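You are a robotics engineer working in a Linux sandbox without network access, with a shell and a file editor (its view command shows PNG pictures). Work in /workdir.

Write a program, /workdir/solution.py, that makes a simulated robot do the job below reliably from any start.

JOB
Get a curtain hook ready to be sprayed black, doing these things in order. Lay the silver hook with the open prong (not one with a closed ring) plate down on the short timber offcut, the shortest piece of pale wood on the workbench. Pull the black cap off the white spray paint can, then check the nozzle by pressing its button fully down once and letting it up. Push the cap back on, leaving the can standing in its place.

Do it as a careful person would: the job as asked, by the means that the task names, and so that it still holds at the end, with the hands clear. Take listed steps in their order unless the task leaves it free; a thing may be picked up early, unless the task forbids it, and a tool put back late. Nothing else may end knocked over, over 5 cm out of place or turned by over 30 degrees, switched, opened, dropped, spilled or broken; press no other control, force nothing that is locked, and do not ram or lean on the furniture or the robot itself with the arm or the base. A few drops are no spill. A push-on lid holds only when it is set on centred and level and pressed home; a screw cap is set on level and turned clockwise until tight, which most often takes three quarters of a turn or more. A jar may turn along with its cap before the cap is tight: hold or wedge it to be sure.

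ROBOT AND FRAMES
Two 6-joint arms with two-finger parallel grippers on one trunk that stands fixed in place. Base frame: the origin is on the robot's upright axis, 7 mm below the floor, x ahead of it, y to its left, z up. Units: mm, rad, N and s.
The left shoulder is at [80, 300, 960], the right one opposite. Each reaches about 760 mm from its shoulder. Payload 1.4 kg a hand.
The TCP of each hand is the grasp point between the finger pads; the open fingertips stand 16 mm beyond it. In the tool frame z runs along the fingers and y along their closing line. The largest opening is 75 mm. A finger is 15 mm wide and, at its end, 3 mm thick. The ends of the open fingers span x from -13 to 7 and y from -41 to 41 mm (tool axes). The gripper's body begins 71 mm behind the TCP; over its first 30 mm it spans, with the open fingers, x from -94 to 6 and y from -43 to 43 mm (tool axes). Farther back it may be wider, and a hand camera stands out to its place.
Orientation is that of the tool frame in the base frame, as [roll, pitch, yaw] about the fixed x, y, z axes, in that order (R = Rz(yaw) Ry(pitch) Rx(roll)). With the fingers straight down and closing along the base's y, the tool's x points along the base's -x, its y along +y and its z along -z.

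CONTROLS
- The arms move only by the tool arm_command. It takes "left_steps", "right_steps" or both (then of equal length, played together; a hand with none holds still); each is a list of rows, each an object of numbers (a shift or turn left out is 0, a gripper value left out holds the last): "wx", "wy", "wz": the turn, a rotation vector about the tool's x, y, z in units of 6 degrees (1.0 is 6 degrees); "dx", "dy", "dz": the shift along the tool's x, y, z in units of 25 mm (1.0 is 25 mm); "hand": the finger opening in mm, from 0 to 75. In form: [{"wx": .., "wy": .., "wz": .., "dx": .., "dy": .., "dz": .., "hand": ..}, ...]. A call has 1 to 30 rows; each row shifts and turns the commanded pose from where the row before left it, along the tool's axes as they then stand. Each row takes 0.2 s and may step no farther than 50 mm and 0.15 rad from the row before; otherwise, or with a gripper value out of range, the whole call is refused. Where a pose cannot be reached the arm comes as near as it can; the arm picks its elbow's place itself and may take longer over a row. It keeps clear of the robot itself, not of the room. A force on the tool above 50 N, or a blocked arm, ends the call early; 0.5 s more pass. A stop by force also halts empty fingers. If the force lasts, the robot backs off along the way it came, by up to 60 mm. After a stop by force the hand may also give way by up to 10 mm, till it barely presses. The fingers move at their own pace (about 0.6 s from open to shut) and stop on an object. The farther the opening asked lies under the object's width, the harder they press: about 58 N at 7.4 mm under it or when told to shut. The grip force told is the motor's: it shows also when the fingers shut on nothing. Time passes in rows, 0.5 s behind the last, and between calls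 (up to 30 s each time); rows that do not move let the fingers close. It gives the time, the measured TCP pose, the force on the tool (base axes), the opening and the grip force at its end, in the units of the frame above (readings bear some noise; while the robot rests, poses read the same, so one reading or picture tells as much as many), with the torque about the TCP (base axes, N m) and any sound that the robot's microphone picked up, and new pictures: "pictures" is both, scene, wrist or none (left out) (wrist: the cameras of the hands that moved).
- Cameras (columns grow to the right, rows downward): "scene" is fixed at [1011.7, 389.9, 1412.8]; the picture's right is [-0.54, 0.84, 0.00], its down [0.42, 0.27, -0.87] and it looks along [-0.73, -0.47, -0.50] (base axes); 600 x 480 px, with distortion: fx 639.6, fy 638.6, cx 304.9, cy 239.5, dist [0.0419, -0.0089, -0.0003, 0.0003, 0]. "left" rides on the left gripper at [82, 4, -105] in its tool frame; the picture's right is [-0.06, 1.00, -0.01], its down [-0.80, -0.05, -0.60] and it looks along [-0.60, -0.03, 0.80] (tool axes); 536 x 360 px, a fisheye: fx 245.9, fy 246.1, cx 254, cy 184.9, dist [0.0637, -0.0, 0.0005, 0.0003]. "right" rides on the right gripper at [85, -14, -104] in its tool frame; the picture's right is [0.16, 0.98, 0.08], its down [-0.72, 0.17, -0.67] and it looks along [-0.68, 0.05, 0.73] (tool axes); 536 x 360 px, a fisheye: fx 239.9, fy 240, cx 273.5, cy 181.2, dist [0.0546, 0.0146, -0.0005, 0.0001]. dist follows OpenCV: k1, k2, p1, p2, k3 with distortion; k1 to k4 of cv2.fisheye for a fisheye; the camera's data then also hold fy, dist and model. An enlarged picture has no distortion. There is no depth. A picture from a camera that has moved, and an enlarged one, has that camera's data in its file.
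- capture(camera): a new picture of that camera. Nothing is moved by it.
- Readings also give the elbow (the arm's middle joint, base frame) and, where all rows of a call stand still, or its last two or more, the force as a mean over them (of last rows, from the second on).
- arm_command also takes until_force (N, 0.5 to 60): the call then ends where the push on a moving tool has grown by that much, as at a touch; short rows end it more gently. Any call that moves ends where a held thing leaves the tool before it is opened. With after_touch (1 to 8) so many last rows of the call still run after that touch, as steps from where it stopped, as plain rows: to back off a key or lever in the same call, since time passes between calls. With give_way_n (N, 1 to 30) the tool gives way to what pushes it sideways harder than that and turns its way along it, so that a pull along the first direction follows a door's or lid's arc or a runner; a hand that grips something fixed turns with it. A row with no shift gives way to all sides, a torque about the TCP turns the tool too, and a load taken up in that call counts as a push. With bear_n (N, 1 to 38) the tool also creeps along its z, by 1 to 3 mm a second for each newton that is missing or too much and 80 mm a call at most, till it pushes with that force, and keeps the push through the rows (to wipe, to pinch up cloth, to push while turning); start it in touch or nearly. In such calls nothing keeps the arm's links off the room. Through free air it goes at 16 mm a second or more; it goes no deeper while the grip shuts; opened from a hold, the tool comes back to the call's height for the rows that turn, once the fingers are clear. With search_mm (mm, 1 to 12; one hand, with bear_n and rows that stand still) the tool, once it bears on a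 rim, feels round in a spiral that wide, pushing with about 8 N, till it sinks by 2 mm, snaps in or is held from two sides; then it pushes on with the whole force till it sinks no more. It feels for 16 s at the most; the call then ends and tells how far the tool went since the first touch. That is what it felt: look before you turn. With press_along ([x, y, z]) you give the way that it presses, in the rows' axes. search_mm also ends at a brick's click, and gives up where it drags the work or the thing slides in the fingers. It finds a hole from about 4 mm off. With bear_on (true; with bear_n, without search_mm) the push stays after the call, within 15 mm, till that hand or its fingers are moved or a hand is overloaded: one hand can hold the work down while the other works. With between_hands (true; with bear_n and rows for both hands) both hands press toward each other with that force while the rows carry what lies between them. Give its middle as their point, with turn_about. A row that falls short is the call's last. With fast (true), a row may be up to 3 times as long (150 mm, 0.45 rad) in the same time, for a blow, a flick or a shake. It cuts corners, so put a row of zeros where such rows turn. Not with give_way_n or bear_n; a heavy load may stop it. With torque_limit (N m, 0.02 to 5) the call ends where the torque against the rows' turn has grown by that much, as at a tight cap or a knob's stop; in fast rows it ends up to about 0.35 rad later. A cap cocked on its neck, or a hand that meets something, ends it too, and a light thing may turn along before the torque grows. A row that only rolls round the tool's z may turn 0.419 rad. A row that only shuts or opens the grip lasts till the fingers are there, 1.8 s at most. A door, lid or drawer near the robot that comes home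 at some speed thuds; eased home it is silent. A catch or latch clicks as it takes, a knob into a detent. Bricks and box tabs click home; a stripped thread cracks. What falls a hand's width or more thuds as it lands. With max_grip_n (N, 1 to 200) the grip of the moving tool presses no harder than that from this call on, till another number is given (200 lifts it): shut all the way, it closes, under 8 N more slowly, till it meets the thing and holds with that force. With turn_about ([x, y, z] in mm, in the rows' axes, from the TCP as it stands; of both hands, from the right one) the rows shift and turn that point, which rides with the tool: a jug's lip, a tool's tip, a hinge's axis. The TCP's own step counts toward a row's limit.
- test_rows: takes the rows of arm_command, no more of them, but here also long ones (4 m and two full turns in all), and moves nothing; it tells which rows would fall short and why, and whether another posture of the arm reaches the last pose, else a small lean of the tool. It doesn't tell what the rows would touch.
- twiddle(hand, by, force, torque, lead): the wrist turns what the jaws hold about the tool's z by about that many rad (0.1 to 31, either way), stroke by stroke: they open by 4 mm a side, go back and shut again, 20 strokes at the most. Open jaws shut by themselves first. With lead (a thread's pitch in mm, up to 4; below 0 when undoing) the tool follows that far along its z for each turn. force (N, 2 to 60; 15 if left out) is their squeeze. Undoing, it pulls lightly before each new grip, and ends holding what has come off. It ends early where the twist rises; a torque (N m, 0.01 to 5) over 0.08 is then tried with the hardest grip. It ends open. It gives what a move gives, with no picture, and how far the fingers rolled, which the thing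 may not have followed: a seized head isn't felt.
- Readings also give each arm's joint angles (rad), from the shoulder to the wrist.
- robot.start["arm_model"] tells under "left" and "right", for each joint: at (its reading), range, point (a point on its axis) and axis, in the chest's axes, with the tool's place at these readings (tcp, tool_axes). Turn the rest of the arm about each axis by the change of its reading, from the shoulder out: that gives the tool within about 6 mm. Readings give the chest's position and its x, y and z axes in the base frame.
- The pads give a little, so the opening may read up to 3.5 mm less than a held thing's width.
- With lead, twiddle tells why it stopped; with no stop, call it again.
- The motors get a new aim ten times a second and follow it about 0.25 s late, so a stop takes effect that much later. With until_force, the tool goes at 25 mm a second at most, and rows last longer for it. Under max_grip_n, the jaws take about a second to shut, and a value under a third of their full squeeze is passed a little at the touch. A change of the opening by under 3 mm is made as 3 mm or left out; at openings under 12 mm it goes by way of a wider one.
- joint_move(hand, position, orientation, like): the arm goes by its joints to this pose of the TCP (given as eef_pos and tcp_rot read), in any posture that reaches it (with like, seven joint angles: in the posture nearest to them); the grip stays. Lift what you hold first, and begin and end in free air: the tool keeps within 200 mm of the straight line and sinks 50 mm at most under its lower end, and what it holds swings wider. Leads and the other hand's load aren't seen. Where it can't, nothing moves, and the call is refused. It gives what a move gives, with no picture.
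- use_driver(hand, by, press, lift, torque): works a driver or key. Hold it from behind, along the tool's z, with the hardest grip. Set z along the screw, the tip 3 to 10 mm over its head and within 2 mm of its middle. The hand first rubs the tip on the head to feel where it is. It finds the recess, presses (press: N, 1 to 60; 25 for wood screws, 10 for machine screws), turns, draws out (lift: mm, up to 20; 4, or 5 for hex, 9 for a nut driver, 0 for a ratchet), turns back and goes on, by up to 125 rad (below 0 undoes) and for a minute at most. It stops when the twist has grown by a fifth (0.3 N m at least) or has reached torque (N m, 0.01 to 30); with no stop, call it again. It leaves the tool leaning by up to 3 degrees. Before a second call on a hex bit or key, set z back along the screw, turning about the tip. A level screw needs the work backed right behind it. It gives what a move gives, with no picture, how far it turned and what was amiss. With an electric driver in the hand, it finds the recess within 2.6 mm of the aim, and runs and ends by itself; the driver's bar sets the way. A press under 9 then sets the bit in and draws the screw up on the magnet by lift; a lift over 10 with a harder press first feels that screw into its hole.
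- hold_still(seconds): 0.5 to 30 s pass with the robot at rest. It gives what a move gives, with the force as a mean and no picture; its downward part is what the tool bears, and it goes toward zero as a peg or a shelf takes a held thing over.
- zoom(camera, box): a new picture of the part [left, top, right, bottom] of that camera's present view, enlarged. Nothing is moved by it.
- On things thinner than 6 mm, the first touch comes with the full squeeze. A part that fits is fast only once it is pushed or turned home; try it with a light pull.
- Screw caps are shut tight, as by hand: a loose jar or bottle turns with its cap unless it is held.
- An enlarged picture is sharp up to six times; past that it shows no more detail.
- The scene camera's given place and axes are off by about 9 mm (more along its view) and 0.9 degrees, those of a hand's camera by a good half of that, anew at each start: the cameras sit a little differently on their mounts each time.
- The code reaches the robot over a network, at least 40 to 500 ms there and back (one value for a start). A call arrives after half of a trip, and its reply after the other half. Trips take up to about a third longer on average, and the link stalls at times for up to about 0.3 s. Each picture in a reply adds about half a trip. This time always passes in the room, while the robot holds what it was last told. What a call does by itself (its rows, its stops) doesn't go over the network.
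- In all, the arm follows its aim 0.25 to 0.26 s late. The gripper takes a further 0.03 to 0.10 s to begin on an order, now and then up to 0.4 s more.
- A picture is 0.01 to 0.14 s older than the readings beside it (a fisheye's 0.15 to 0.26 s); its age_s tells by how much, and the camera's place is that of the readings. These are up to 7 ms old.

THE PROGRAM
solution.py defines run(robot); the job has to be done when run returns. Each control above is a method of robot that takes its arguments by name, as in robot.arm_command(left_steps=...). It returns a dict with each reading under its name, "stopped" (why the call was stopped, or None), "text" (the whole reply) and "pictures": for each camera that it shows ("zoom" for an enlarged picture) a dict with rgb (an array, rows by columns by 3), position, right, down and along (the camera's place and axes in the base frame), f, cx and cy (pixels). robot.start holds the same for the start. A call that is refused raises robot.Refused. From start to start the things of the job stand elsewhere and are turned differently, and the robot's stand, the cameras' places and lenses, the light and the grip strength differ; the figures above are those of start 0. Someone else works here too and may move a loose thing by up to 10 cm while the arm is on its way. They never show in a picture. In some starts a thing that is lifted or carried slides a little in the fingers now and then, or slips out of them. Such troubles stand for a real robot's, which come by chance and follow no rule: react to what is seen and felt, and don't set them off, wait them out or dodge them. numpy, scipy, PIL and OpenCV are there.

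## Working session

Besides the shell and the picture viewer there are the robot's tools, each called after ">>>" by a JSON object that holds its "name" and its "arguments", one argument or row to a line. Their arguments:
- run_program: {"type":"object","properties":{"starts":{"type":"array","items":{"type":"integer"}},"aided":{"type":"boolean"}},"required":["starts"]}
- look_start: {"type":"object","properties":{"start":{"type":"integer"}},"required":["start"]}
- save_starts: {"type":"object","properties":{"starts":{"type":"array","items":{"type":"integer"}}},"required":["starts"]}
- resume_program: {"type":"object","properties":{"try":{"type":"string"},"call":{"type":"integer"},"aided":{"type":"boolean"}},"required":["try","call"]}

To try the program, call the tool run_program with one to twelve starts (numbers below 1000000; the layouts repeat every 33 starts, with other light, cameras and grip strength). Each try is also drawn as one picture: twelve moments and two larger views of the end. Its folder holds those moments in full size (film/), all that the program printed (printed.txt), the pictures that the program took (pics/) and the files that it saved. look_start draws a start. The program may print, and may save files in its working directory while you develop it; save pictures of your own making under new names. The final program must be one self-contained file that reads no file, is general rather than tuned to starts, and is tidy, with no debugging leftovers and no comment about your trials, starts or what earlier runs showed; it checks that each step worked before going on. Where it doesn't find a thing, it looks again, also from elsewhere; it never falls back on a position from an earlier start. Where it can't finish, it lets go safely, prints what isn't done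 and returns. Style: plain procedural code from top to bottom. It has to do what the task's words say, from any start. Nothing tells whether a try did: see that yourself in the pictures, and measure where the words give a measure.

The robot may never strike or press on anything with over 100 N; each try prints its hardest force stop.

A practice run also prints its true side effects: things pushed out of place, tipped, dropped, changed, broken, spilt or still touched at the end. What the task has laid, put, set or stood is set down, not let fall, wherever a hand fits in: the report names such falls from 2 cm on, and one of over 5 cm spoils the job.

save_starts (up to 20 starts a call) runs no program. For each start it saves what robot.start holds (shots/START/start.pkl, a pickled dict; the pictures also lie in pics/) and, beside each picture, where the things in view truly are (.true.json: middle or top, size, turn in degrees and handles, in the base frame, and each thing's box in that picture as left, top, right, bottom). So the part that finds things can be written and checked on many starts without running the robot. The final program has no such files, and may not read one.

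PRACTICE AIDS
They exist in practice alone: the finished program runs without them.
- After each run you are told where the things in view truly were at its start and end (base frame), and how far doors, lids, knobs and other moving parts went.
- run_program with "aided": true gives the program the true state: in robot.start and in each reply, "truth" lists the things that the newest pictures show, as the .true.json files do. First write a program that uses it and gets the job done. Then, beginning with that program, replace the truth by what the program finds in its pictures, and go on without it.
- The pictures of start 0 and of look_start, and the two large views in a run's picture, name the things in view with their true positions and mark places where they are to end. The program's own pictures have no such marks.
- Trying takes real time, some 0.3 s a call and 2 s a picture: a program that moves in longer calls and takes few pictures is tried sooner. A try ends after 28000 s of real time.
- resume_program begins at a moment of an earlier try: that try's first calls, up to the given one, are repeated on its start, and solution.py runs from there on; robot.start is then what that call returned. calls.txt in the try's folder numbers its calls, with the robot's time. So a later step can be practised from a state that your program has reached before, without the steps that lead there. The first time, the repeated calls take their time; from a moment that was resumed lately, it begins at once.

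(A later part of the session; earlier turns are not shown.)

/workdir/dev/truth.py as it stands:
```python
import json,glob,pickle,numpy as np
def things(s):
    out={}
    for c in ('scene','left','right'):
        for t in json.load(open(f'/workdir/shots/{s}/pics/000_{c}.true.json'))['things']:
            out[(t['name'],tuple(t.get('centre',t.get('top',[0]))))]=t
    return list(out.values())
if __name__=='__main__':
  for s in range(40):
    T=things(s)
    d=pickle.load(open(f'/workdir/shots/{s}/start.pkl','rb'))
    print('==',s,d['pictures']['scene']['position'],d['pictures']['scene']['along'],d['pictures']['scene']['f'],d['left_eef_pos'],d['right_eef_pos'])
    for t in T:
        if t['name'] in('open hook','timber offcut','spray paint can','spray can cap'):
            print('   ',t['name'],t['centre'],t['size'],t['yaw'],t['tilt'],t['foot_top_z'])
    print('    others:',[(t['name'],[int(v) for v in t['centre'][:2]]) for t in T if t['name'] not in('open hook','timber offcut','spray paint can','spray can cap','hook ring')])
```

View /workdir/dev/m0.png

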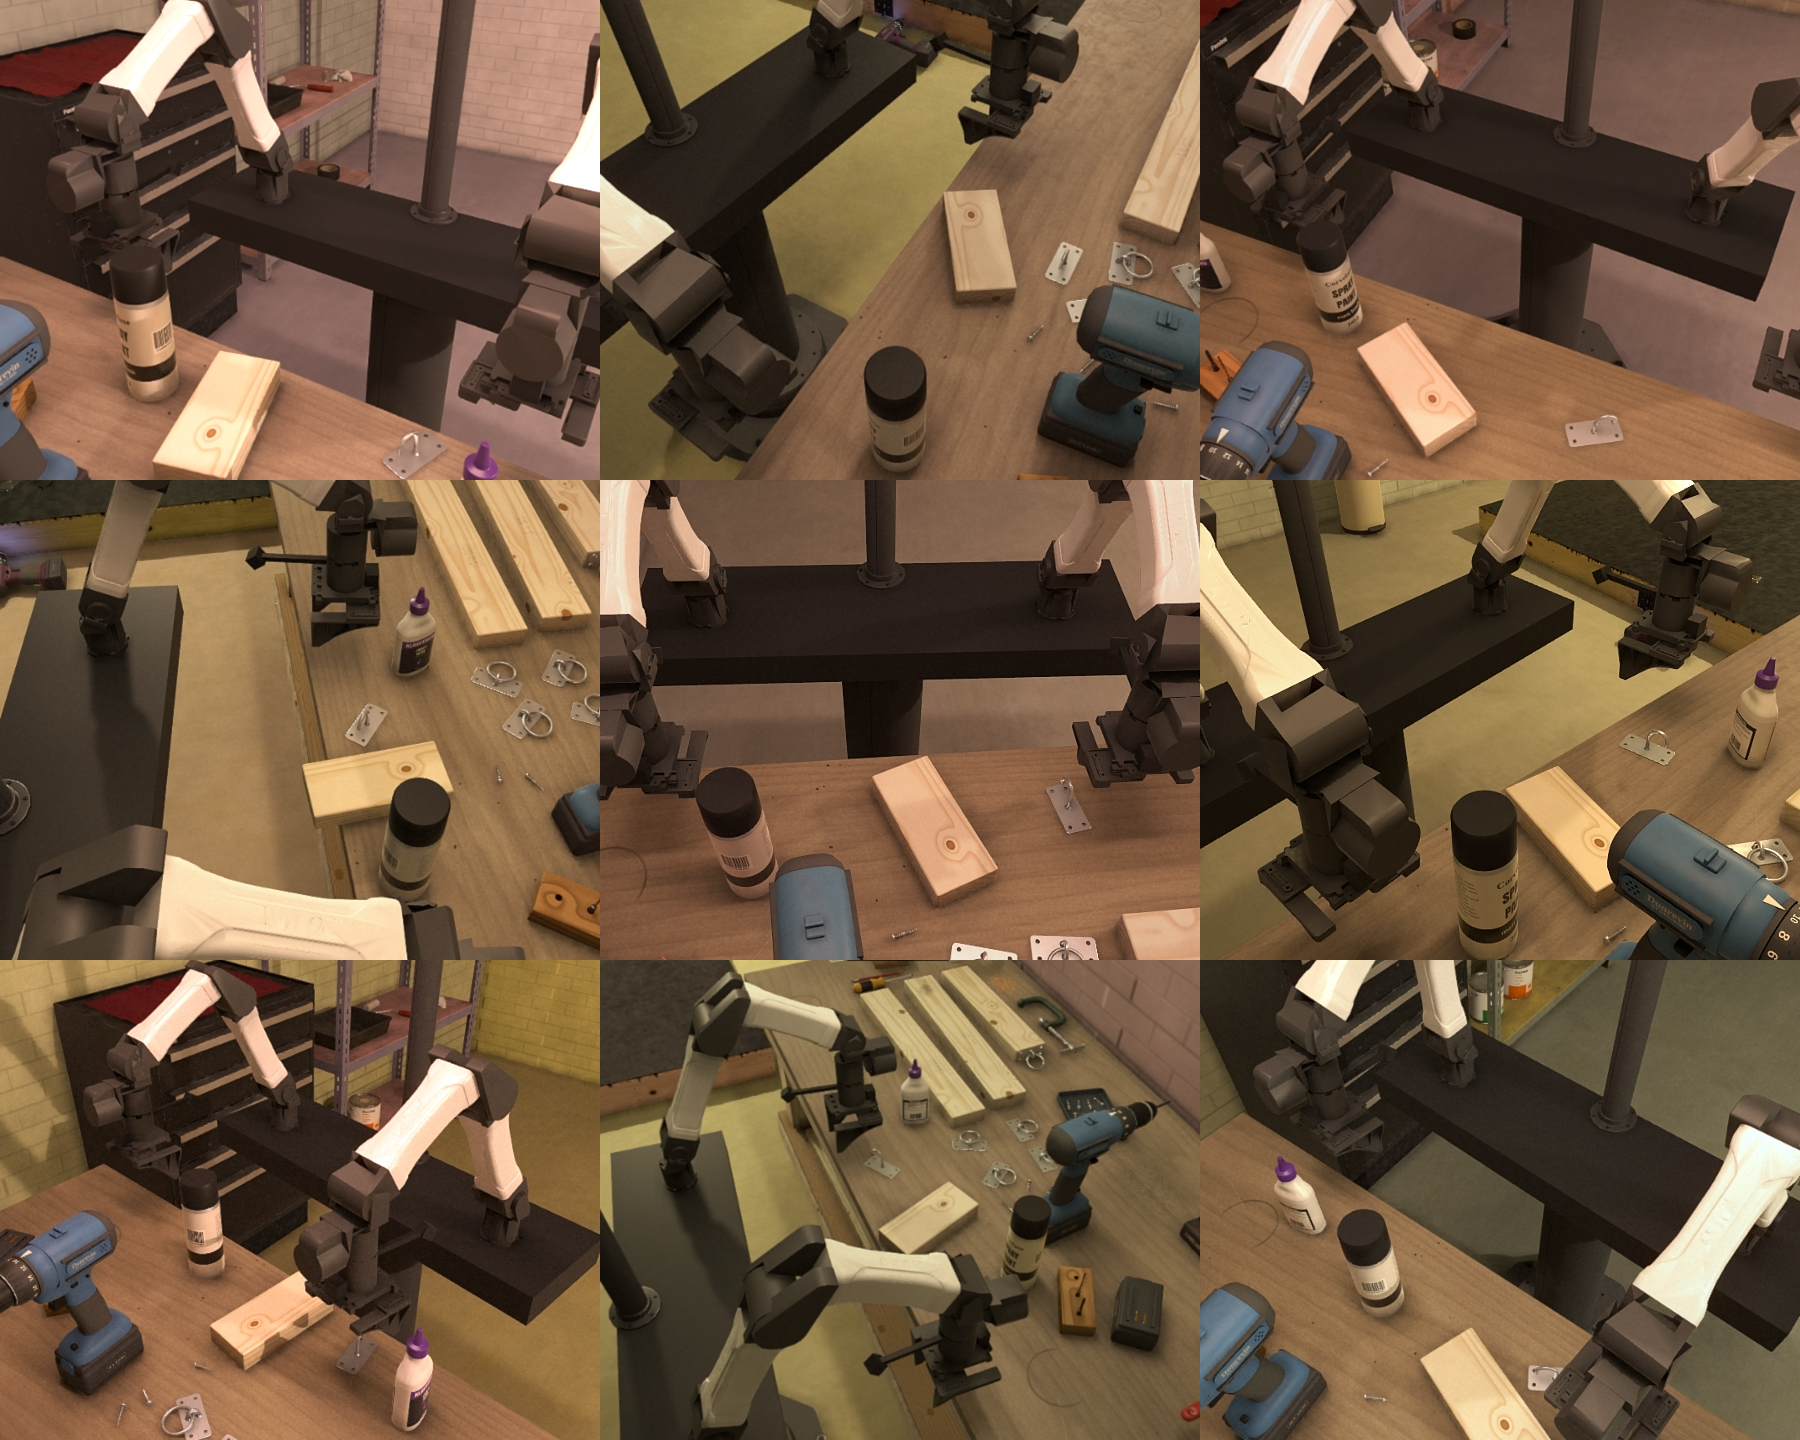

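```bash
cd /workdir; python3 dev/truth.py | tail -n +127 | grep -v "spray can cap" | cut -c1-420 | head -62;  python3 dev/truth.py | tail -n 42 | grep -v "others" | cut -c1-200 | head -20
```

```text
== 21 [ 623.1  648.2 1723.9] [-0.2663 -0.5686 -0.7783] 556.3 [315.3, 547.4, 891.8] [397.5, -297.2, 884.4]
    open hook [510.0, 352.0, 816.0] [80.0, 37.0, 46.0] 165.0 0 [793.0, 839.0]
    timber offcut [512.0, 148.0, 812.0] [200.0, 89.0, 38.0] -26.0 0 [793.0, 831.0]
    spray paint can [489.0, -118.0, 882.0] [66.0, 66.0, 179.0] -136.0 0 [793.0, 972.0]
    others: [('long driver bit', [665, -179]), ('pilot bit', [688, -146]), ('bit block', [688, -146]), ('two-by-four', [656, 665]), ('drill battery', [840, -257])]
== 22 [ 914.9   43.2 1621.7] [-0.6306 -0.0697 -0.773 ] 545.2 [397.2, 297.1, 885.0] [396.3, -299.2, 883.9]
    open hook [589.0, 161.0, 826.0] [80.0, 37.0, 46.0] 179.0 0 [803.0, 849.0]
    timber offcut [513.0, 24.0, 822.0] [200.0, 89.0, 38.0] 9.0 0 [803.0, 841.0]
    spray paint can [460.0, -170.0, 892.0] [66.0, 66.0, 179.0] -88.0 0 [803.0, 982.0]
    others: [('glue bottle', [633, -203]), ('long driver bit', [684, -329]), ('pilot bit', [711, -300]), ('bit block', [711, -300]), ('drill battery', [718, -436]), ('ring hook', [726, 186]), ('wood screw', [675, -31]), ('ring hook', [736, 92]), ('drill battery', [764, -100]), ('two-by-four', [741, 555]), ('blue cordless drill', [775, -99])]
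== 23 [ 177.2 -610.9 1940.7] [ 0.2094  0.5056 -0.837 ] 665.6 [395.9, 298.4, 887.1] [396.9, -299.3, 884.0]
    open hook [596.0, 135.0, 828.0] [80.0, 37.0, 46.0] 162.0 0 [804.0, 851.0]
    timber offcut [571.0, -17.0, 823.0] [200.0, 89.0, 38.0] 11.0 0 [804.0, 842.0]
    spray paint can [444.0, -123.0, 894.0] [66.0, 66.0, 179.0] 32.0 0 [804.0, 983.0]
    others: [('glue bottle', [546, -389]), ('long driver bit', [727, -317]), ('ring hook', [716, 177]), ('pilot bit', [755, -288]), ('bit block', [755, -288]), ('ring hook', [727, 87]), ('drill battery', [762, -110]), ('two-by-four', [723, 543]), ('wood screw', [704, -17]), ('blue cordless drill', [773, -109])]
== 24 [ 377.7 -569.7 1577.9] [ 0.013   0.7498 -0.6616] 646.0 [398.7, 299.5, 885.7] [396.4, -300.6, 885.3]
    open hook [439.0, 318.0, 827.0] [80.0, 37.0, 46.0] 172.0 0 [804.0, 850.0]
    timber offcut [558.0, 199.0, 823.0] [200.0, 89.0, 38.0] 162.0 0 [804.0, 842.0]
    spray paint can [461.0, -46.0, 893.0] [66.0, 66.0, 179.0] -91.0 0 [804.0, 983.0]
    others: [('glue bottle', [496, 450]), ('ring hook', [713, 284]), ('pilot bit', [702, -146]), ('long driver bit', [721, -181]), ('bit block', [702, -146]), ('wood screw', [680, 108]), ('ring hook', [726, 194]), ('drill battery', [757, -320]), ('wood screw', [757, 86]), ('ring hook', [831, 299])]
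== 25 [ 776.7 -354.7 1584.1] [-0.4732  0.4442 -0.7608] 635.6 [394.1, 298.4, 889.8] [397.7, -299.3, 884.2]
    open hook [570.0, 144.0, 820.0] [80.0, 37.0, 46.0] -117.0 0 [797.0, 843.0]
    timber offcut [489.0, -13.0, 816.0] [200.0, 89.0, 38.0] 2.0 0 [797.0, 835.0]
    spray paint can [416.0, -127.0, 887.0] [66.0, 66.0, 179.0] 31.0 0 [797.0, 976.0]
    others: [('glue bottle', [544, -423]), ('pilot bit', [618, -284]), ('long driver bit', [618, -324]), ('bit block', [618, -284]), ('ring hook', [672, 196]), ('drill battery', [717, -376]), ('ring hook', [660, 99]), ('drill battery', [693, -88]), ('blue cordless drill', [704, -87]), ('blue drill direction switch', [718, -92])]
== 26 [ 151.1 -409.2 1654.3] [ 0.2599  0.4828 -0.8363] 497.0 [397.4, 299.6, 884.9] [305.4, -300.0, 883.7]
    open hook [419.0, 245.0, 824.0] [80.0, 37.0, 46.0] 10.0 0 [801.0, 848.0]
    timber offcut [454.0, 54.0, 820.0] [200.0, 89.0, 38.0] -73.0 0 [801.0, 839.0]
    spray paint can [547.0, -135.0, 891.0] [66.0, 66.0, 179.0] 78.0 0 [801.0, 980.0]
    others: [('glue bottle', [456, -306]), ('ring hook', [658, 222]), ('wood screw', [609, 74]), ('ring hook', [673, 122]), ('pilot bit', [664, -211]), ('bit block', [664, -211]), ('long driver bit', [680, -247]), ('two-by-four', [648, 592]), ('wood screw', [709, 65]), ('ring hook', [784, 238])]
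== 27 [ 882.  -289.9 1579.9] [-0.587   0.3176 -0.7447] 577.6 [306.5, 300.1, 886.2] [393.7, -300.6, 885.0]
    open hook [435.0, 189.0, 820.0] [80.0, 37.0, 46.0] -167.0 0 [797.0, 843.0]
    timber offcut [525.0, 9.0, 816.0] [200.0, 89.0, 38.0] -159.0 0 [797.0, 835.0]
    spray paint can [532.0, -215.0, 886.0] [66.0, 66.0, 179.0] -43.0 0 [797.0, 976.0]
    others: [('glue bottle', [457, 374]), ('pilot bit', [661, -295]), ('long driver bit', [659, -335]), ('bit block', [661, -295]), ('drill battery', [777, -381]), ('ring hook', [702, 211]), ('drill battery', [740, -77]), ('blue cordless drill', [751, -77]), ('blue drill direction switch', [766, -80])]
== 28 [ -29.1 -565.6 1932.5] [ 0.3411  0.456  -0.822 ] 652.5 [398.6, 299.5, 884.3] [397.8, -302.0, 883.8]
    open hook [412.0, 323.0, 820.0] [80.0, 37.0, 46.0] 37.0 0 [797.0, 844.0]
    timber offcut [504.0, 56.0, 816.0] [200.0, 89.0, 38.0] 176.0 0 [797.0, 835.0]
    spray paint can [486.0, -69.0, 887.0] [66.0, 66.0, 179.0] -83.0 0 [797.0, 976.0]
    others: [('glue bottle', [548, 481]), ('ring hook', [673, 273]), ('wood screw', [631, 111]), ('ring hook', [680, 166]), ('drill battery', [749, -346]), ('long driver bit', [744, -209]), ('ring hook', [769, 286]), ('pilot bit', [757, -171]), ('wood screw', [710, 80]), ('bit block', [757, -171])]
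== 29 [ -85.2 -469.5 1917.9] [ 0.3961  0.4271 -0.8128] 652.5 [398.5, 302.8, 885.3] [396.3, -302.9, 884.0]
    open hook [457.0, 189.0, 826.0] [80.0, 37.0, 46.0] -38.0 0 [802.0, 849.0]
    timber offcut [583.0, 44.0, 821.0] [200.0, 89.0, 38.0] 78.0 0 [802.0, 840.0]
    spray paint can [504.0, -106.0, 892.0] [66.0, 66.0, 179.0] 59.0 0 [802.0, 981.0]
    others: [('glue bottle', [555, -328]), ('long driver bit', [708, -323]), ('pilot bit', [712, -283]), ('bit block', [712, -283]), ('ring hook', [715, 186]), ('drill battery', [740, -441]), ('ring hook', [738, 92]), ('two-by-four', [732, 556]), ('drill battery', [768, -98]), ('blue cordless drill', [779, -97])]
== 30 [ 665.6 -526.7 1566. ] [-0.3446  0.6406 -0.6862] 639.6 [396.4, 303.0, 884.6] [394.0, -302.1, 883.9]
    open hook [491.0, 279.0, 823.0] [80.0, 37.0, 46.0] 142.0 0 [799.0, 846.0]
    timber offcut [480.0, 59.0, 818.0] [200.0, 89.0, 38.0] 4.0 0 [799.0, 837.0]
    spray paint can [520.0, -147.0, 889.0] [66.0, 66.0, 179.0] 109.0 0 [799.0, 978.0]
    others: [('glue bottle', [437, 493]), ('ring hook', [645, 221]), ('drill battery', [671, -354]), ('ring hook', [674, 134]), ('pilot bit', [728, -225]), ('bit block', [728, -225]), ('long driver bit', [745, -261]), ('wood screw', [632, 49]), ('ring hook', [770, 237])]
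== 31 [ 787.9  554.3 1478.9] [-0.4072 -0.6836 -0.6057] 543.7 [398.1, 299.3, 885.4] [396.8, -299.6, 884.3]
    open hook [577.0, 197.0, 833.0] [80.0, 37.0, 46.0] 150.0 0 [810.0, 856.0]
    timber offcut [540.0, 37.0, 829.0] [200.0, 89.0, 38.0] 123.0 0 [810.0, 848.0]
    spray paint can [531.0, -137.0, 899.0] [66.0, 66.0, 179.0] 102.0 0 [810.0, 989.0]
    others: [('glue bottle', [555, -324]), ('pilot bit', [684, -259]), ('bit block', [684, -259]), ('long driver bit', [694, -298]), ('ring hook', [734, 166]), ('wood screw', [657, -41]), ('drill battery', [760, -122]), ('ring hook', [747, 72]), ('blue cordless drill', [771, -122]), ('drill battery', [798, -452]), ('wood screw', [729, -32])]
== 32 [ 903.4  443.8 1396.9] [-0.6683 -0.5241 -0.528 ] 568.2 [396.8, 302.4, 884.8] [396.3, -301.1, 883.9]
    open hook [517.0, 161.0, 815.0] [80.0, 37.0, 46.0] 175.0 0 [792.0, 838.0]
    timber offcut [515.0, 47.0, 811.0] [200.0, 89.0, 38.0] 5.0 0 [792.0, 830.0]
    spray paint can [434.0, -107.0, 881.0] [66.0, 66.0, 179.0] 173.0 0 [792.0, 971.0]
    others: [('glue bottle', [551, -329]), ('long driver bit', [643, -298]), ('pilot bit', [675, -274]), ('ring hook', [657, 220]), ('bit block', [675, -274]), ('drill battery', [752, -347]), ('two-by-four', [661, 591]), ('wood screw', [661, 18]), ('ring hook', [787, 234]), ('wood screw', [719, 65])]
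== 33 [ 926.6 -403.9 1501.1] [-0.595   0.4656 -0.6551] 599.5 [396.7, 300.2, 884.8] [397.0, -301.9, 884.1]
    open hook [466.0, 198.0, 830.0] [80.0, 37.0, 46.0] -19.0 0 [807.0, 853.0]
== 33 [ 926.6 -403.9 1501.1] [-0.595   0.4656 -0.6551] 599.5 [396.7, 300.2, 884.8] [397.0, -301.9, 884.1]
    open hook [466.0, 198.0, 830.0] [80.0, 37.0, 46.0] -19.0 0 [807.0, 853.0]
    timber offcut [560.0, -21.0, 826.0] [200.0, 89.0, 38.0] -163.0 0 [807.0, 845.0]
    spray paint can [550.0, -151.0, 896.0] [66.0, 66.0, 179.0] 59.0 0 [807.0, 986.0]
    spray can cap [550.0, -151.0, 990.0] [69.0, 67.0, 42.0] 59.0 0 [969.0, 1011.0]
== 34 [ 998.   427.3 1417.4] [-0.6506 -0.5156 -0.5576] 570.4 [394.0, 299.8, 890.0] [396.1, -299.3, 884.0]
    open hook [625.0, 193.0, 817.0] [80.0, 37.0, 46.0] -83.0 0 [793.0, 840.0]
    timber offcut [500.0, 132.0, 812.0] [200.0, 89.0, 38.0] -50.0 0 [793.0, 831.0]
    spray paint can [593.0, -194.0, 883.0] [66.0, 66.0, 179.0] -44.0 0 [793.0, 972.0]
    spray can cap [593.0, -194.0, 976.0] [69.0, 67.0, 42.0] -44.0 0 [955.0, 997.0]
== 35 [ 103.6 -353.4 1682.9] [ 0.4087  0.4876 -0.7715] 646.0 [345.7, 515.4, 887.4] [398.8, -299.3, 884.4]
    open hook [524.0, 284.0, 825.0] [80.0, 37.0, 46.0] 127.0 0 [801.0, 848.0]
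    timber offcut [592.0, 20.0, 820.0] [200.0, 89.0, 38.0] -116.0 0 [801.0, 839.0]
    spray paint can [534.0, -165.0, 891.0] [66.0, 66.0, 179.0] 169.0 0 [801.0, 980.0]
    spray can cap [534.0, -165.0, 984.0] [69.0, 67.0, 42.0] 169.0 0 [963.0, 1005.0]
== 36 [ 890.1  424.3 1437.7] [-0.6479 -0.5149 -0.5613] 643.8 [396.7, 303.2, 885.3] [398.0, -299.1, 884.5]
    open hook [469.0, 161.0, 815.0] [80.0, 37.0, 46.0] -124.0 0 [792.0, 838.0]
    timber offcut [470.0, 40.0, 811.0] [200.0, 89.0, 38.0] -171.0 0 [792.0, 830.0]
    spray paint can [493.0, -97.0, 881.0] [66.0, 66.0, 179.0] 172.0 0 [792.0, 971.0]
    spray can cap [493.0, -97.0, 975.0] [69.0, 67.0, 42.0] 172.0 0 [954.0, 996.0]
```

View /workdir/dev/m1.png

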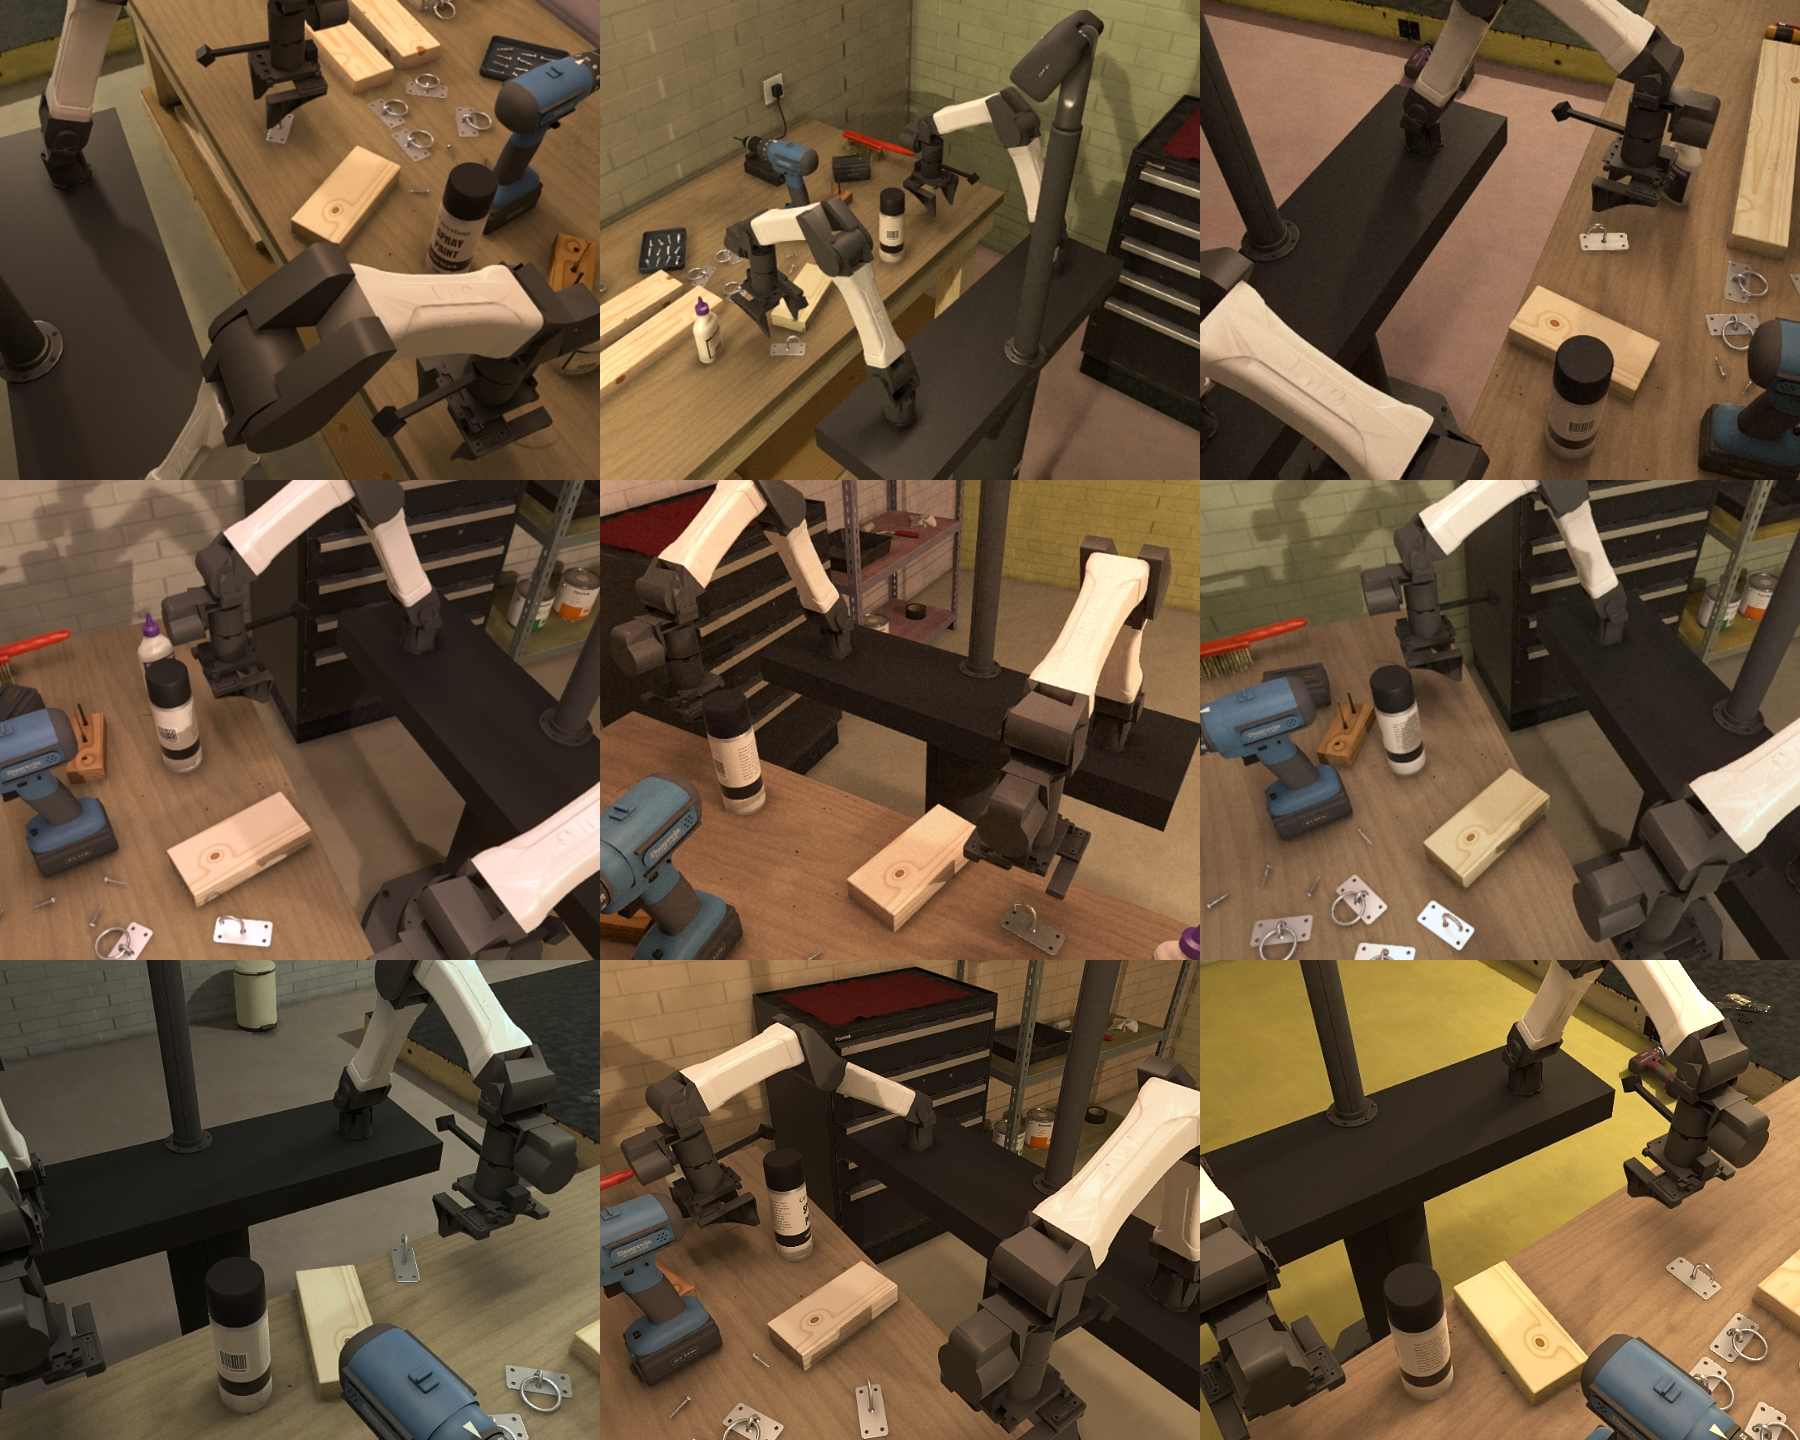

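```bash
cd /workdir; cat > solution.py <<'E'
import numpy as np, pickle
from scipy.spatial.transform import Rotation as Rot
LOG=[]
def pose(r,h):
    return np.array(r[h+'_eef_pos'],float), Rot.from_euler('xyz',r[h+'_tcp_rot']).as_matrix()
def aim(heading,dip,roll=0):
    h,d=np.radians(heading),np.radians(dip)
    z=np.array([np.cos(h)*np.cos(d),np.sin(h)*np.cos(d),-np.sin(d)])
    y=np.array([-np.sin(h),np.cos(h),0])
    return np.c_[np.cross(y,z),y,z]@Rot.from_rotvec([0,0,np.radians(roll)]).as_matrix()
def rows(p0,R0,p1,R1,step=25,turn=.12):
    w=Rot.from_matrix(R0.T@R1).as_rotvec()
    n=int(max(1,np.ceil(np.linalg.norm(p1-p0)/step),np.ceil(np.linalg.norm(w)/turn)))
    out=[];R=R0
    for i in range(n):
        d=R.T@(p1-p0)/n/25; v=np.degrees(w/n)/6
        out.append(dict(dx=d[0],dy=d[1],dz=d[2],wx=v[0],wy=v[1],wz=v[2]))
        R=R@Rot.from_rotvec(w/n).as_matrix()
    return [{k:float(v) for k,v in o.items()} for o in out]
def run(robot):
    s=robot.start
    print([a for a in dir(robot) if not a.startswith('_')])
    cmd={h:pose(s,h) for h in('left','right')}
    def go(h,p,R,pictures='none',**k):
        p=np.array(p,float)
        r=robot.arm_command(**{h+'_steps':rows(*cmd[h],p,R)},pictures=pictures,**k)
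        cmd[h]=(p,R); q,Q=pose(r,h)
        print(h,r['t'],p,'err',np.round(q-p,1),np.round(np.degrees(Rot.from_matrix(Q@R.T).as_rotvec()),2),r['stopped'],r[h+'_contact_force'],r[h+'_joint angles'])
        LOG.append(r); return r
    def zoom(c,b):
        r=robot.zoom(camera=c,box=b);LOG.append(r)
        print({k:(v if k!='rgb' else v.shape) for k,v in r['pictures']['zoom'].items()}); return r
    r=zoom('scene',[365,400,465,480]); print(r.keys(), r['text'])
    zoom('scene',[440,300,600,428])
    for h,y in(('left',300),('right',-300)):
        r=go(h,[380,y,1060],aim(0,90))
        r=go(h,[380,y,1060],aim(0,90))
        r=go(h,[380,y,1060],aim(0,90))
    print(r['text'])
    r=go('left',[430,200,1080],aim(-10,80),'both')
    print(r['text']); print(r['truth'])
    zoom('left',[134,0,402,180])
    r=go('right',[400,-230,1100],aim(10,70),'both')
    zoom('right',[134,0,402,180])
    zoom('right',[300,0,400,200])
    r=go('right',[420,-230,1000],aim(30,15),'both')
    r=go('right',[450,-210,930],aim(30,15),'both')
    zoom('right',[134,60,402,240])
    r=go('left',[466,198,900],aim(-19,90),'both')
    zoom('left',[154,60,354,200])
    for i in range(4): go('left',[466,198+2*(i+1),900],aim(-19,90))
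    for i in range(4): go('left',[466,206-2*(i+1),900],aim(-19,90))
    for i in range(5): go('left',[466,198,900+2*(i+1)],aim(-19,90))
    pickle.dump(LOG,open('log.pkl','wb'))
E
```

```text
(no output)
```

>>> {"name": "run_program", "arguments": {
  "starts": [0],
  "aided": true
}}

```text
start 0: the program ran to its end; ended at 36 s after 31 calls; force stops 0; side effects: none; picture: runs/003_start0/film.png
truly, at the start (base frame, mm): open hook middle [466.0, 198.0, 830.0], turned -19.0 degrees; timber offcut middle [560.0, -21.0, 826.0], turned -163.0 degrees; spray paint can middle [550.0, -151.0, 896.0], turned 59.0 degrees; glue bottle middle [575.0, 297.0, 894.0], turned 168.0 degrees; spray can cap middle [550.0, -151.0, 990.0], turned 59.0 degrees; pilot bit middle [710.0, -304.0, 864.0], turned -58.0 degrees; bit block middle [710.0, -304.0, 824.0], turned -58.0 degrees; long driver bit middle [731.0, -338.0, 854.0], turned -58.0 degrees; ring hook middle [733.0, 194.0, 817.0], turned -22.0 degrees; hook ring middle [742.0, 214.0, 812.0], turned to -7.0 degrees (shut -7.0, open 187.0); ring hook middle [724.0, 90.0, 817.0], turned -80.0 degrees; hook ring middle [746.0, 93.0, 812.0], turned to -7.0 degrees (shut -7.0, open 187.0); two-by-four middle [726.0, 562.0, 826.0], turned -87.0 degrees; drill battery middle [785.0, -90.0, 836.0], turned -82.0 degrees
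truly, at the end (base frame, mm): open hook middle [466.0, 198.0, 830.0], turned -19.0 degrees; timber offcut middle [560.0, -21.0, 826.0], turned -163.0 degrees; spray paint can middle [550.0, -151.0, 896.0], turned 59.0 degrees; glue bottle middle [575.0, 297.0, 894.0], turned 168.0 degrees; spray can cap middle [550.0, -151.0, 990.0], turned 59.0 degrees; ring hook middle [733.0, 194.0, 817.0], turned -22.0 degrees; pilot bit middle [710.0, -304.0, 864.0], turned -58.0 degrees; bit block middle [710.0, -304.0, 824.0], turned -58.0 degrees; ring hook middle [724.0, 90.0, 817.0], turned -80.0 degrees; hook ring middle [746.0, 93.0, 812.0], turned to -7.0 degrees (shut -7.0, open 187.0); long driver bit middle [731.0, -338.0, 854.0], turned -58.0 degrees; drill battery middle [785.0, -90.0, 836.0], turned -82.0 degrees; blue cordless drill middle [795.0, -89.0, 973.0], turned -82.0 degrees; blue drill direction switch middle [810.0, -91.0, 1004.0], slid to 5.0 (shut -5.0, open 5.0); blue drill trigger middle [831.0, -83.0, 981.0], slid to -0.0 (shut 0.0, open 9.0); blue drill speed switch middle [803.0, -88.0, 1082.0], slid to 0.0 (shut 0.0, open 13.0)
truly, parts that move: hook ring turns from -7 (shut) to 187 (open) degrees: -7 at the start, -7 to -7 on the way, -7 at the end; hook ring turns from -7 (shut) to 187 (open) degrees: -7 at the start, -7 to -7 on the way, -7 at the end; hook ring turns from -7 (shut) to 187 (open) degrees: -7 at the start, -7 to -7 on the way, -7 at the end; blue drill direction switch slides from -5 (shut) to 5 (open) mm: 5 at the start, 5 to 5 on the way, 5 at the end; blue drill trigger slides from 0 (shut) to 9 (open) mm: -0 at the start, -0 to -0 on the way, -0 at the end; blue drill speed switch slides from 0 (shut) to 13 (open) mm: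 0 at the start, 0 to 0 on the way, 0 at the end
4]
{'position': array([ 351.2, -283.7,  831.3]), 'right': array([-0.4623,  0.8683, -0.18  ]), 'down': array([-0.4883, -0.08  ,  0.869 ]), 'along': array([0.7402, 0.4896, 0.4609]), 'f': 404.4, 'cx': 281.1, 'cy': 334.1, 'age_s': 0.181, 'rgb': (536, 536, 3)}
left 22.2 [466. 198. 900.] err [  1.9  -0.2 -42.9] [ 0.05 -0.14  0.23] None [-7.8, 2.4, 0.3] [0.253, 0.831, 0.0, 1.141, 1.168, 1.573, -0.073]
{'position': array([392. , 228.3, 960.8]), 'right': array([0.3756, 0.9267, 0.0075]), 'down': array([ 0.7359, -0.3031,  0.6054]), 'along': array([ 0.5633, -0.2219, -0.7959]), 'f': 583.0, 'cx': 267.8, 'cy': 416.3, 'age_s': 0.235, 'rgb': (536, 536, 3)}
left 23.9 [466. 200. 900.] err [  2.4   0.4 -42.9] [ 0.05 -0.14  0.12] None [-1.7, 0.3, 1.5] [0.248, 0.831, 0.0, 1.143, 1.166, 1.573, -0.082]
left 24.9 [466. 202. 900.] err [  2.8  -0.1 -42.9] [ 0.05 -0.14  0.12] None [-2.6, 0.5, 0.1] [0.244, 0.831, 0.0, 1.143, 1.166, 1.573, -0.086]
left 25.9 [466. 204. 900.] err [  3.7  -1.  -43.3] [ 0.01 -0.25  0.12] None [-4.1, -0.4, 0.5] [0.243, 0.831, 0.0, 1.143, 1.164, 1.573, -0.087]
left 26.9 [466. 206. 900.] err [  4.3  -0.7 -43.9] [-0.03 -0.35  0.06] None [1.6, -1.0, 1.4] [0.237, 0.829, 0.0, 1.147, 1.159, 1.573, -0.093]
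left 27.9 [466. 204. 900.] err [  4.    0.6 -43.9] [-0.03 -0.35  0.06] None [-0.8, 0.6, -0.4] [0.239, 0.831, 0.0, 1.147, 1.161, 1.573, -0.093]
left 28.9 [466. 202. 900.] err [  3.8   1.6 -44. ] [-0.01 -0.3  -0.11] None [-5.1, 1.7, 0.3] [0.241, 0.831, 0.0, 1.147, 1.161, 1.573, -0.091]
left 29.9 [466. 200. 900.] err [  3.5   2.5 -44. ] [-0.01 -0.3  -0.23] None [-4.8, 1.9, -0.5] [0.244, 0.831, 0.0, 1.147, 1.161, 1.573, -0.091]
left 30.9 [466. 198. 900.] err [  3.3   2.8 -44. ] [-0.01 -0.3  -0.23] None [-4.0, 1.3, -1.1] [0.248, 0.831, 0.0, 1.145, 1.161, 1.573, -0.089]
left 31.9 [466. 198. 902.] err [  4.4   2.  -43.2] [-0.08 -0.52 -0.17] None [-5.9, 2.5, -1.1] [0.248, 0.831, 0.0, 1.134, 1.169, 1.573, -0.087]
left 32.9 [466. 198. 904.] err [  3.9   1.9 -44. ] [-0.04 -0.41 -0.17] None [0.7, 0.6, -0.3] [0.25, 0.831, 0.0, 1.131, 1.175, 1.573, -0.087]
left 33.9 [466. 198. 906.] err [  3.1   2.4 -45.6] [ 0.05 -0.14 -0.23] None [-4.4, 0.9, -1.0] [0.248, 0.831, 0.0, 1.129, 1.18, 1.573, -0.087]
left 34.9 [466. 198. 908.] err [  4.    2.  -45.5] [ 0.01 -0.25 -0.23] None [-2.9, 2.2, -1.0] [0.248, 0.831, 0.0, 1.119, 1.187, 1.573, -0.087]
left 35.9 [466. 198. 910.] err [  4.1   2.2 -46. ] [ 0.01 -0.25 -0.23] None [-9.9, 2.4, -1.6] [0.248, 0.831, 0.0, 1.112, 1.196, 1.573, -0.086]
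```

```bash
cd /workdir/runs/003_start0; ls . pics film; cut -c1-700 printed.txt | head -70; cat calls.txt | cut -c1-150 | head -5
```

```text
.:
calls.txt
film
film.png
log.pkl
pics
printed.txt
solution.py

film:
00_0s.png
01_7s.png
02_11s.png
03_11s.png
04_13s.png
05_17s.png
06_19s.png
07_22s.png
08_28s.png
09_28s.png
10_34s.png
11_36s.png

pics:
000_left.json
000_left.png
000_right.json
000_right.png
000_scene.json
000_scene.png
001_zoom.json
001_zoom.png
002_zoom.json
002_zoom.png
010_left.json
010_left.png
010_scene.json
010_scene.png
011_zoom.json
011_zoom.png
012_right.json
012_right.png
012_scene.json
012_scene.png
013_zoom.json
013_zoom.png
014_zoom.json
014_zoom.png
015_right.json
015_right.png
015_scene.json
015_scene.png
016_right.json
016_right.png
016_scene.json
016_scene.png
017_zoom.json
017_zoom.png
018_left.json
018_left.png
018_scene.json
018_scene.png
019_zoom.json
019_zoom.png
['Refused', 'start']
{'position': array([1011.7,  389.9, 1412.8]), 'right': array([-0.5371,  0.8435,  0.    ]), 'down': array([ 0.4218,  0.2685, -0.866 ]), 'along': array([-0.7305, -0.4651, -0.5   ]), 'f': 3848.0, 'cx': -358.7, 'cy': -962.4, 'age_s': 0.097, 'rgb': (479, 600, 3)}
dict_keys(['stopped', 'text', '6.02 times; it has an f, cx and cy of its own', 'truth', 'pictures']) 6.02 times; it has an f, cx and cy of its own
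{'position': array([1011.7,  389.9, 1412.8]), 'right': array([-0.5371,  0.8435,  0.    ]), 'down': array([ 0.4218,  0.2685, -0.866 ]), 'along': array([-0.7305, -0.4651, -0.5   ]), 'f': 2398.2, 'cx': -500.4, 'cy': -225.6, 'age_s': 0.103, 'rgb': (479, 600, 3)}
left 3.0 [ 380.  300. 1060.] err [  2.8   1.3 -49.9] [ 0.21  0.92 -0.21] None [-1.2, 1.2, -2.9] [-0.002, 0.4, 0.0, 1.227, 1.531, 1.574, -0.003]
left 4.0 [ 380.  300. 1060.] err [  2.8   1.3 -49.9] [ 0.21  0.92 -0.21] None [-0.6, 0.4, -2.1] [-0.002, 0.4, 0.0, 1.227, 1.531, 1.574, -0.003]
left 4.9 [ 380.  300. 1060.] err [  2.8   1.3 -49.9] [ 0.21  0.92 -0.21] None [-0.6, 0.5, -2.6] [-0.002, 0.4, 0.0, 1.227, 1.531, 1.574, -0.003]
right 7.1 [ 380. -300. 1060.] err [  2.5   0.  -48.9] [0.38 0.8  0.02] None [-4.6, -0.5, -4.2] [-0.003, 0.396, 0.0, 1.225, 1.532, 1.564, -0.003]
right 8.1 [ 380. -300. 1060.] err [  2.7  -0.5 -48.6] [ 0.38  0.69 -0.09] None [-0.4, 0.3, -2.0] [-0.005, 0.396, 0.0, 1.223, 1.532, 1.564, -0.003]
right 9.1 [ 380. -300. 1060.] err [  2.7  -0.5 -48.6] [ 0.38  0.69 -0.09] None [-0.8, -0.1, -1.8] [-0.005, 0.396, 0.0, 1.223, 1.532, 1.564, -0.003]
t: 9.1
left_eef_pos: [382.8, 301.3, 1010.1]
left_tcp_rot: [3.138, -0.016, 3.138]
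left_contact_force: [0.0, 0.6, -2.1]
left_mean force: [-0.66, 0.75, -2.09]
left_moment: [0.02, -0.08, -0.01]
left_finger_gap: 75.1
left_grip_force: 0.0
left_joint angles: [-0.002, 0.4, 0.0, 1.227, 1.531, 1.574, -0.003]
left_elbow: [182.9, 300.0, 1202.8]
right_eef_pos: [382.7, -300.5, 1011.4]
right_tcp_rot: [3.135, -0.012, 3.14]
right_contact_force: [-0.8, -0.1, -1.8]
right_mean force: [-0.41, -0.27, -2.2]
right_moment: [-0.02, -0.03, 0.01]
right_finger_gap: 75.1
right_grip_force: 0.1
right_joint angles: [-0.005, 0.396, 0.0, 1.223, 1.532, 1.564, -0.003]
right_elbow: [181.9, -300.8, 1203.8]
right joints allow a turn about the tool's z of: [2.094, -2.094]
chest position: [-0.1, 0.0, 959.9]
chest axes: [[1.0, 0.0, 0.0], [0.0, 1.0, 0.0], [0.0, 0.0, 1.0]]
left 10.9 [ 430.  200. 1080.] err [  1.    1.3 -42.9] [-0.23 -0.16 -0.33] None [-8.8, 3.3, -5.7] [0.257, 0.513, 0.0, 0.927, 1.524, 1.58, 0.075]
t: 10.9
left_eef_pos: [431.0, 201.3, 1037.1]
left_tcp_rot: [-3.138, 0.178, 2.962]
left_contact_force: [-8.8, 3.3, -5.7]
left_moment: [-0.02, -0.06, -0.09]
left_finger_gap: 75.1
left_grip_force: 0.1
left_joint angles: [0.257, 0.513, 0.0, 0.927, 1.524, 1.58, 0.075]
left_elbow: [205.0, 262.1, 1190.0]
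right_eef_pos: [382.8, -300.4, 1011.4]
right_tcp_rot: [3.136, -0.01, -3.142]
right_contact_force: [-0.1, 0.4, -1.0]
right_moment: [-0.02, -0.02, 0.0]
right_finger_gap: 75.1
right_grip_force: 0.0
right_joint angles: [-0.003, 0.396, 0.0, 1.223, 1.532, 1.566, -0.003]
right_elbow: [182.2, -300.0, 1204.1]
left joints allow a turn about the tool's z of: [2.094, -1.92]
chest position: [-0.1, 0.0, 959.9]
chest axes: [[1.0, 0.0, 0.0], [0.0, 1.0, 0.0], [0.0, 0.0, 1.0]]
[{'name': 'open hook', 'centre': [466.0, 198.0, 830.0], 'size': [80.0, 37.0, 46.0], 'yaw': -19.0, 'tilt': 0, 'foot_top_z': [807.0, 853.0]}, {'name': 'timber offcut', 'centre': [560.0, -21.0, 826.0], 'size': [200.0, 89.0, 38.0], 'yaw': -163.0, 'tilt': 0, 'foot_top_z': [807.0, 845.0]}, {'name': 'spray paint can', 'centre': [550.0, -151.0, 896.0], 'size': [66.0, 66.0, 179.0], 'yaw': 59.0, 'tilt': 0, 'foot_top_z': [807.0, 986.0]}, {'name': 'spray can cap', 'centre': [550.0, -151.0, 990.0], 'size': [69.0, 67.0, 42.0], 'yaw': 59.0, 'tilt': 0, 'foot_top_z': [969.0, 1011.0]}, {'name': 'glue bottle', 'centre': [575.0, 297.0, 894.0], 'size': [66.0, 42.0, 175.0], 'yaw': 168.0, 'tilt': 0, 'foot_top_z': 
{'position': array([ 334.9,  222.8, 1125.3]), 'right': array([0.2344, 0.972 , 0.0119]), 'down': array([ 0.6559, -0.1672,  0.7361]), 'along': array([ 0.7176, -0.1647, -0.6768]), 'f': 373.0, 'cx': 233.6, 'cy': 460.1, 'age_s': 0.234, 'rgb': (536, 536, 3)}
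right 13.2 [ 400. -230. 1100.] err [  4.4  -1.2 -45.5] [-0.08  0.28  0.11] None [0.0, -1.1, -1.7] [0.199, 0.195, 0.0, 1.306, 1.297, 1.578, 0.021]
{'position': array([ 292.8, -264.8, 1124.4]), 'right': array([-0.2964,  0.9467, -0.1258]), 'down': array([0.4115, 0.2455, 0.8777]), 'along': array([ 0.8619,  0.2083, -0.4624]), 'f': 363.2, 'cx': 281.3, 'cy': 451.4, 'age_s': 0.196, 'rgb': (536, 536, 3)}
{'position': array([ 292.8, -264.8, 1124.4]), 'right': array([-0.2964,  0.9467, -0.1258]), 'down': array([0.4115, 0.2455, 0.8777]), 'along': array([ 0.8619,  0.2083, -0.4624]), 'f': 501.0, 'cx': 67.6, 'cy': 493.3, 'age_s': 0.191, 'rgb': (536, 536, 3)}
right 17.1 [ 420. -230. 1000.] err [  6.6   0.  -39.1] [-0.19 -0.45 -0.21] None [1.6, 0.1, 2.1] [-0.016, -0.216, 0.0, 2.669, -0.585, 1.056, -0.155]
right 19.0 [ 450. -210.  930.] err [  0.9  -0.3 -44. ] [-0.32  0.08 -0.06] None [-2.6, -1.3, 3.3] [0.059, 0.215, 0.0, 2.693, -1.04, 1.127, -0.134]
{'position': array([ 351.2, -283.7,  831.3]), 'right': array([-0.4623,  0.8683, -0.18  ]), 'down': array([-0.4883, -0.08  ,  0.869 ]), 'along': array([0.7402, 0.4896, 0.4609]), 'f': 404.4, 'cx': 281.1, 'cy': 334.1, 'age_s': 0.181, 'rgb': (536, 536, 3)}
left 22.2 [466. 198. 900.] err [  1.9  -0.2 -42.9] [ 0.05 -0.14  0.23] None [-7.8, 2.4, 0.3] [0.253, 0.831, 0.0, 1.141, 1.168, 1.573, -0.073]
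{'position': array([392. , 228.3, 960.8]), 'right': array([0.3756, 0.9267, 0.0075]), 'down': array([ 0.7359, -0.3031,  0.6054]), 'along': array([ 0.5633, -0.2219, -0.7959]), 'f': 583.0, 'cx': 267.8, 'cy': 416.3, 'age_s': 0.235, 'rgb': (536, 536, 3)}
left 23.9 [466. 200. 900.] err [  2.4   0.4 -42.9] [ 0.05 -0.14  0.12] None [-1.7, 0.3, 1.5] [0.248, 0.831, 0.0, 1.143, 1.166, 1.573, -0.082]
left 24.9 [466. 202. 900.] err [  2.8  -0.1 -42.9] [ 0.05 -0.14  0.12] None [-2.6, 0.5, 0.1] [0.244, 0.831, 0.0, 1.143, 1.166, 1.573, -0.086]
left 25.9 [466. 204. 900.] err [  3.7  -1.  -43.3] [ 0.01 -0.25  0.12] None [-4.1, -0.4, 0.5] [0.243, 0.831, 0.0, 1.143, 1.164, 1.573, -0.087]
left 26.9 [466. 206. 900.] err [  4.3  -0.7 -43.9] [-0.03 -0.35  0.06] None [1.6, -1.0, 1.4] [0.237, 0.829, 0.0, 1.147, 1.159, 1.573, -0.093]
left 27.9 [466. 204. 900.] err [  4.    0.6 -43.9] [-0.03 -0.35  0.06] None [-0.8, 0.6, -0.4] [0.239, 0.831, 0.0, 1.147, 1.161, 1.573, -0.093]
left 28.9 [466. 202. 900.] err [  3.8   1.6 -44. ] [-0.01 -0.3  -0.11] None [-5.1, 1.7, 0.3] [0.241, 0.831, 0.0, 1.147, 1.161, 1.573, -0.091]
left 29.9 [466. 200. 900.] err [  3.5   2.5 -44. ] [-0.01 -0.3  -0.23] None [-4.8, 1.9, -0.5] [0.244, 0.831, 0.0, 1.147, 1.161, 1.573, -0.091]
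1 0.2 s zoom
2 0.6 s zoom
3 3.0 s arm_command
4 4.0 s arm_command
5 4.9 s arm_command
```

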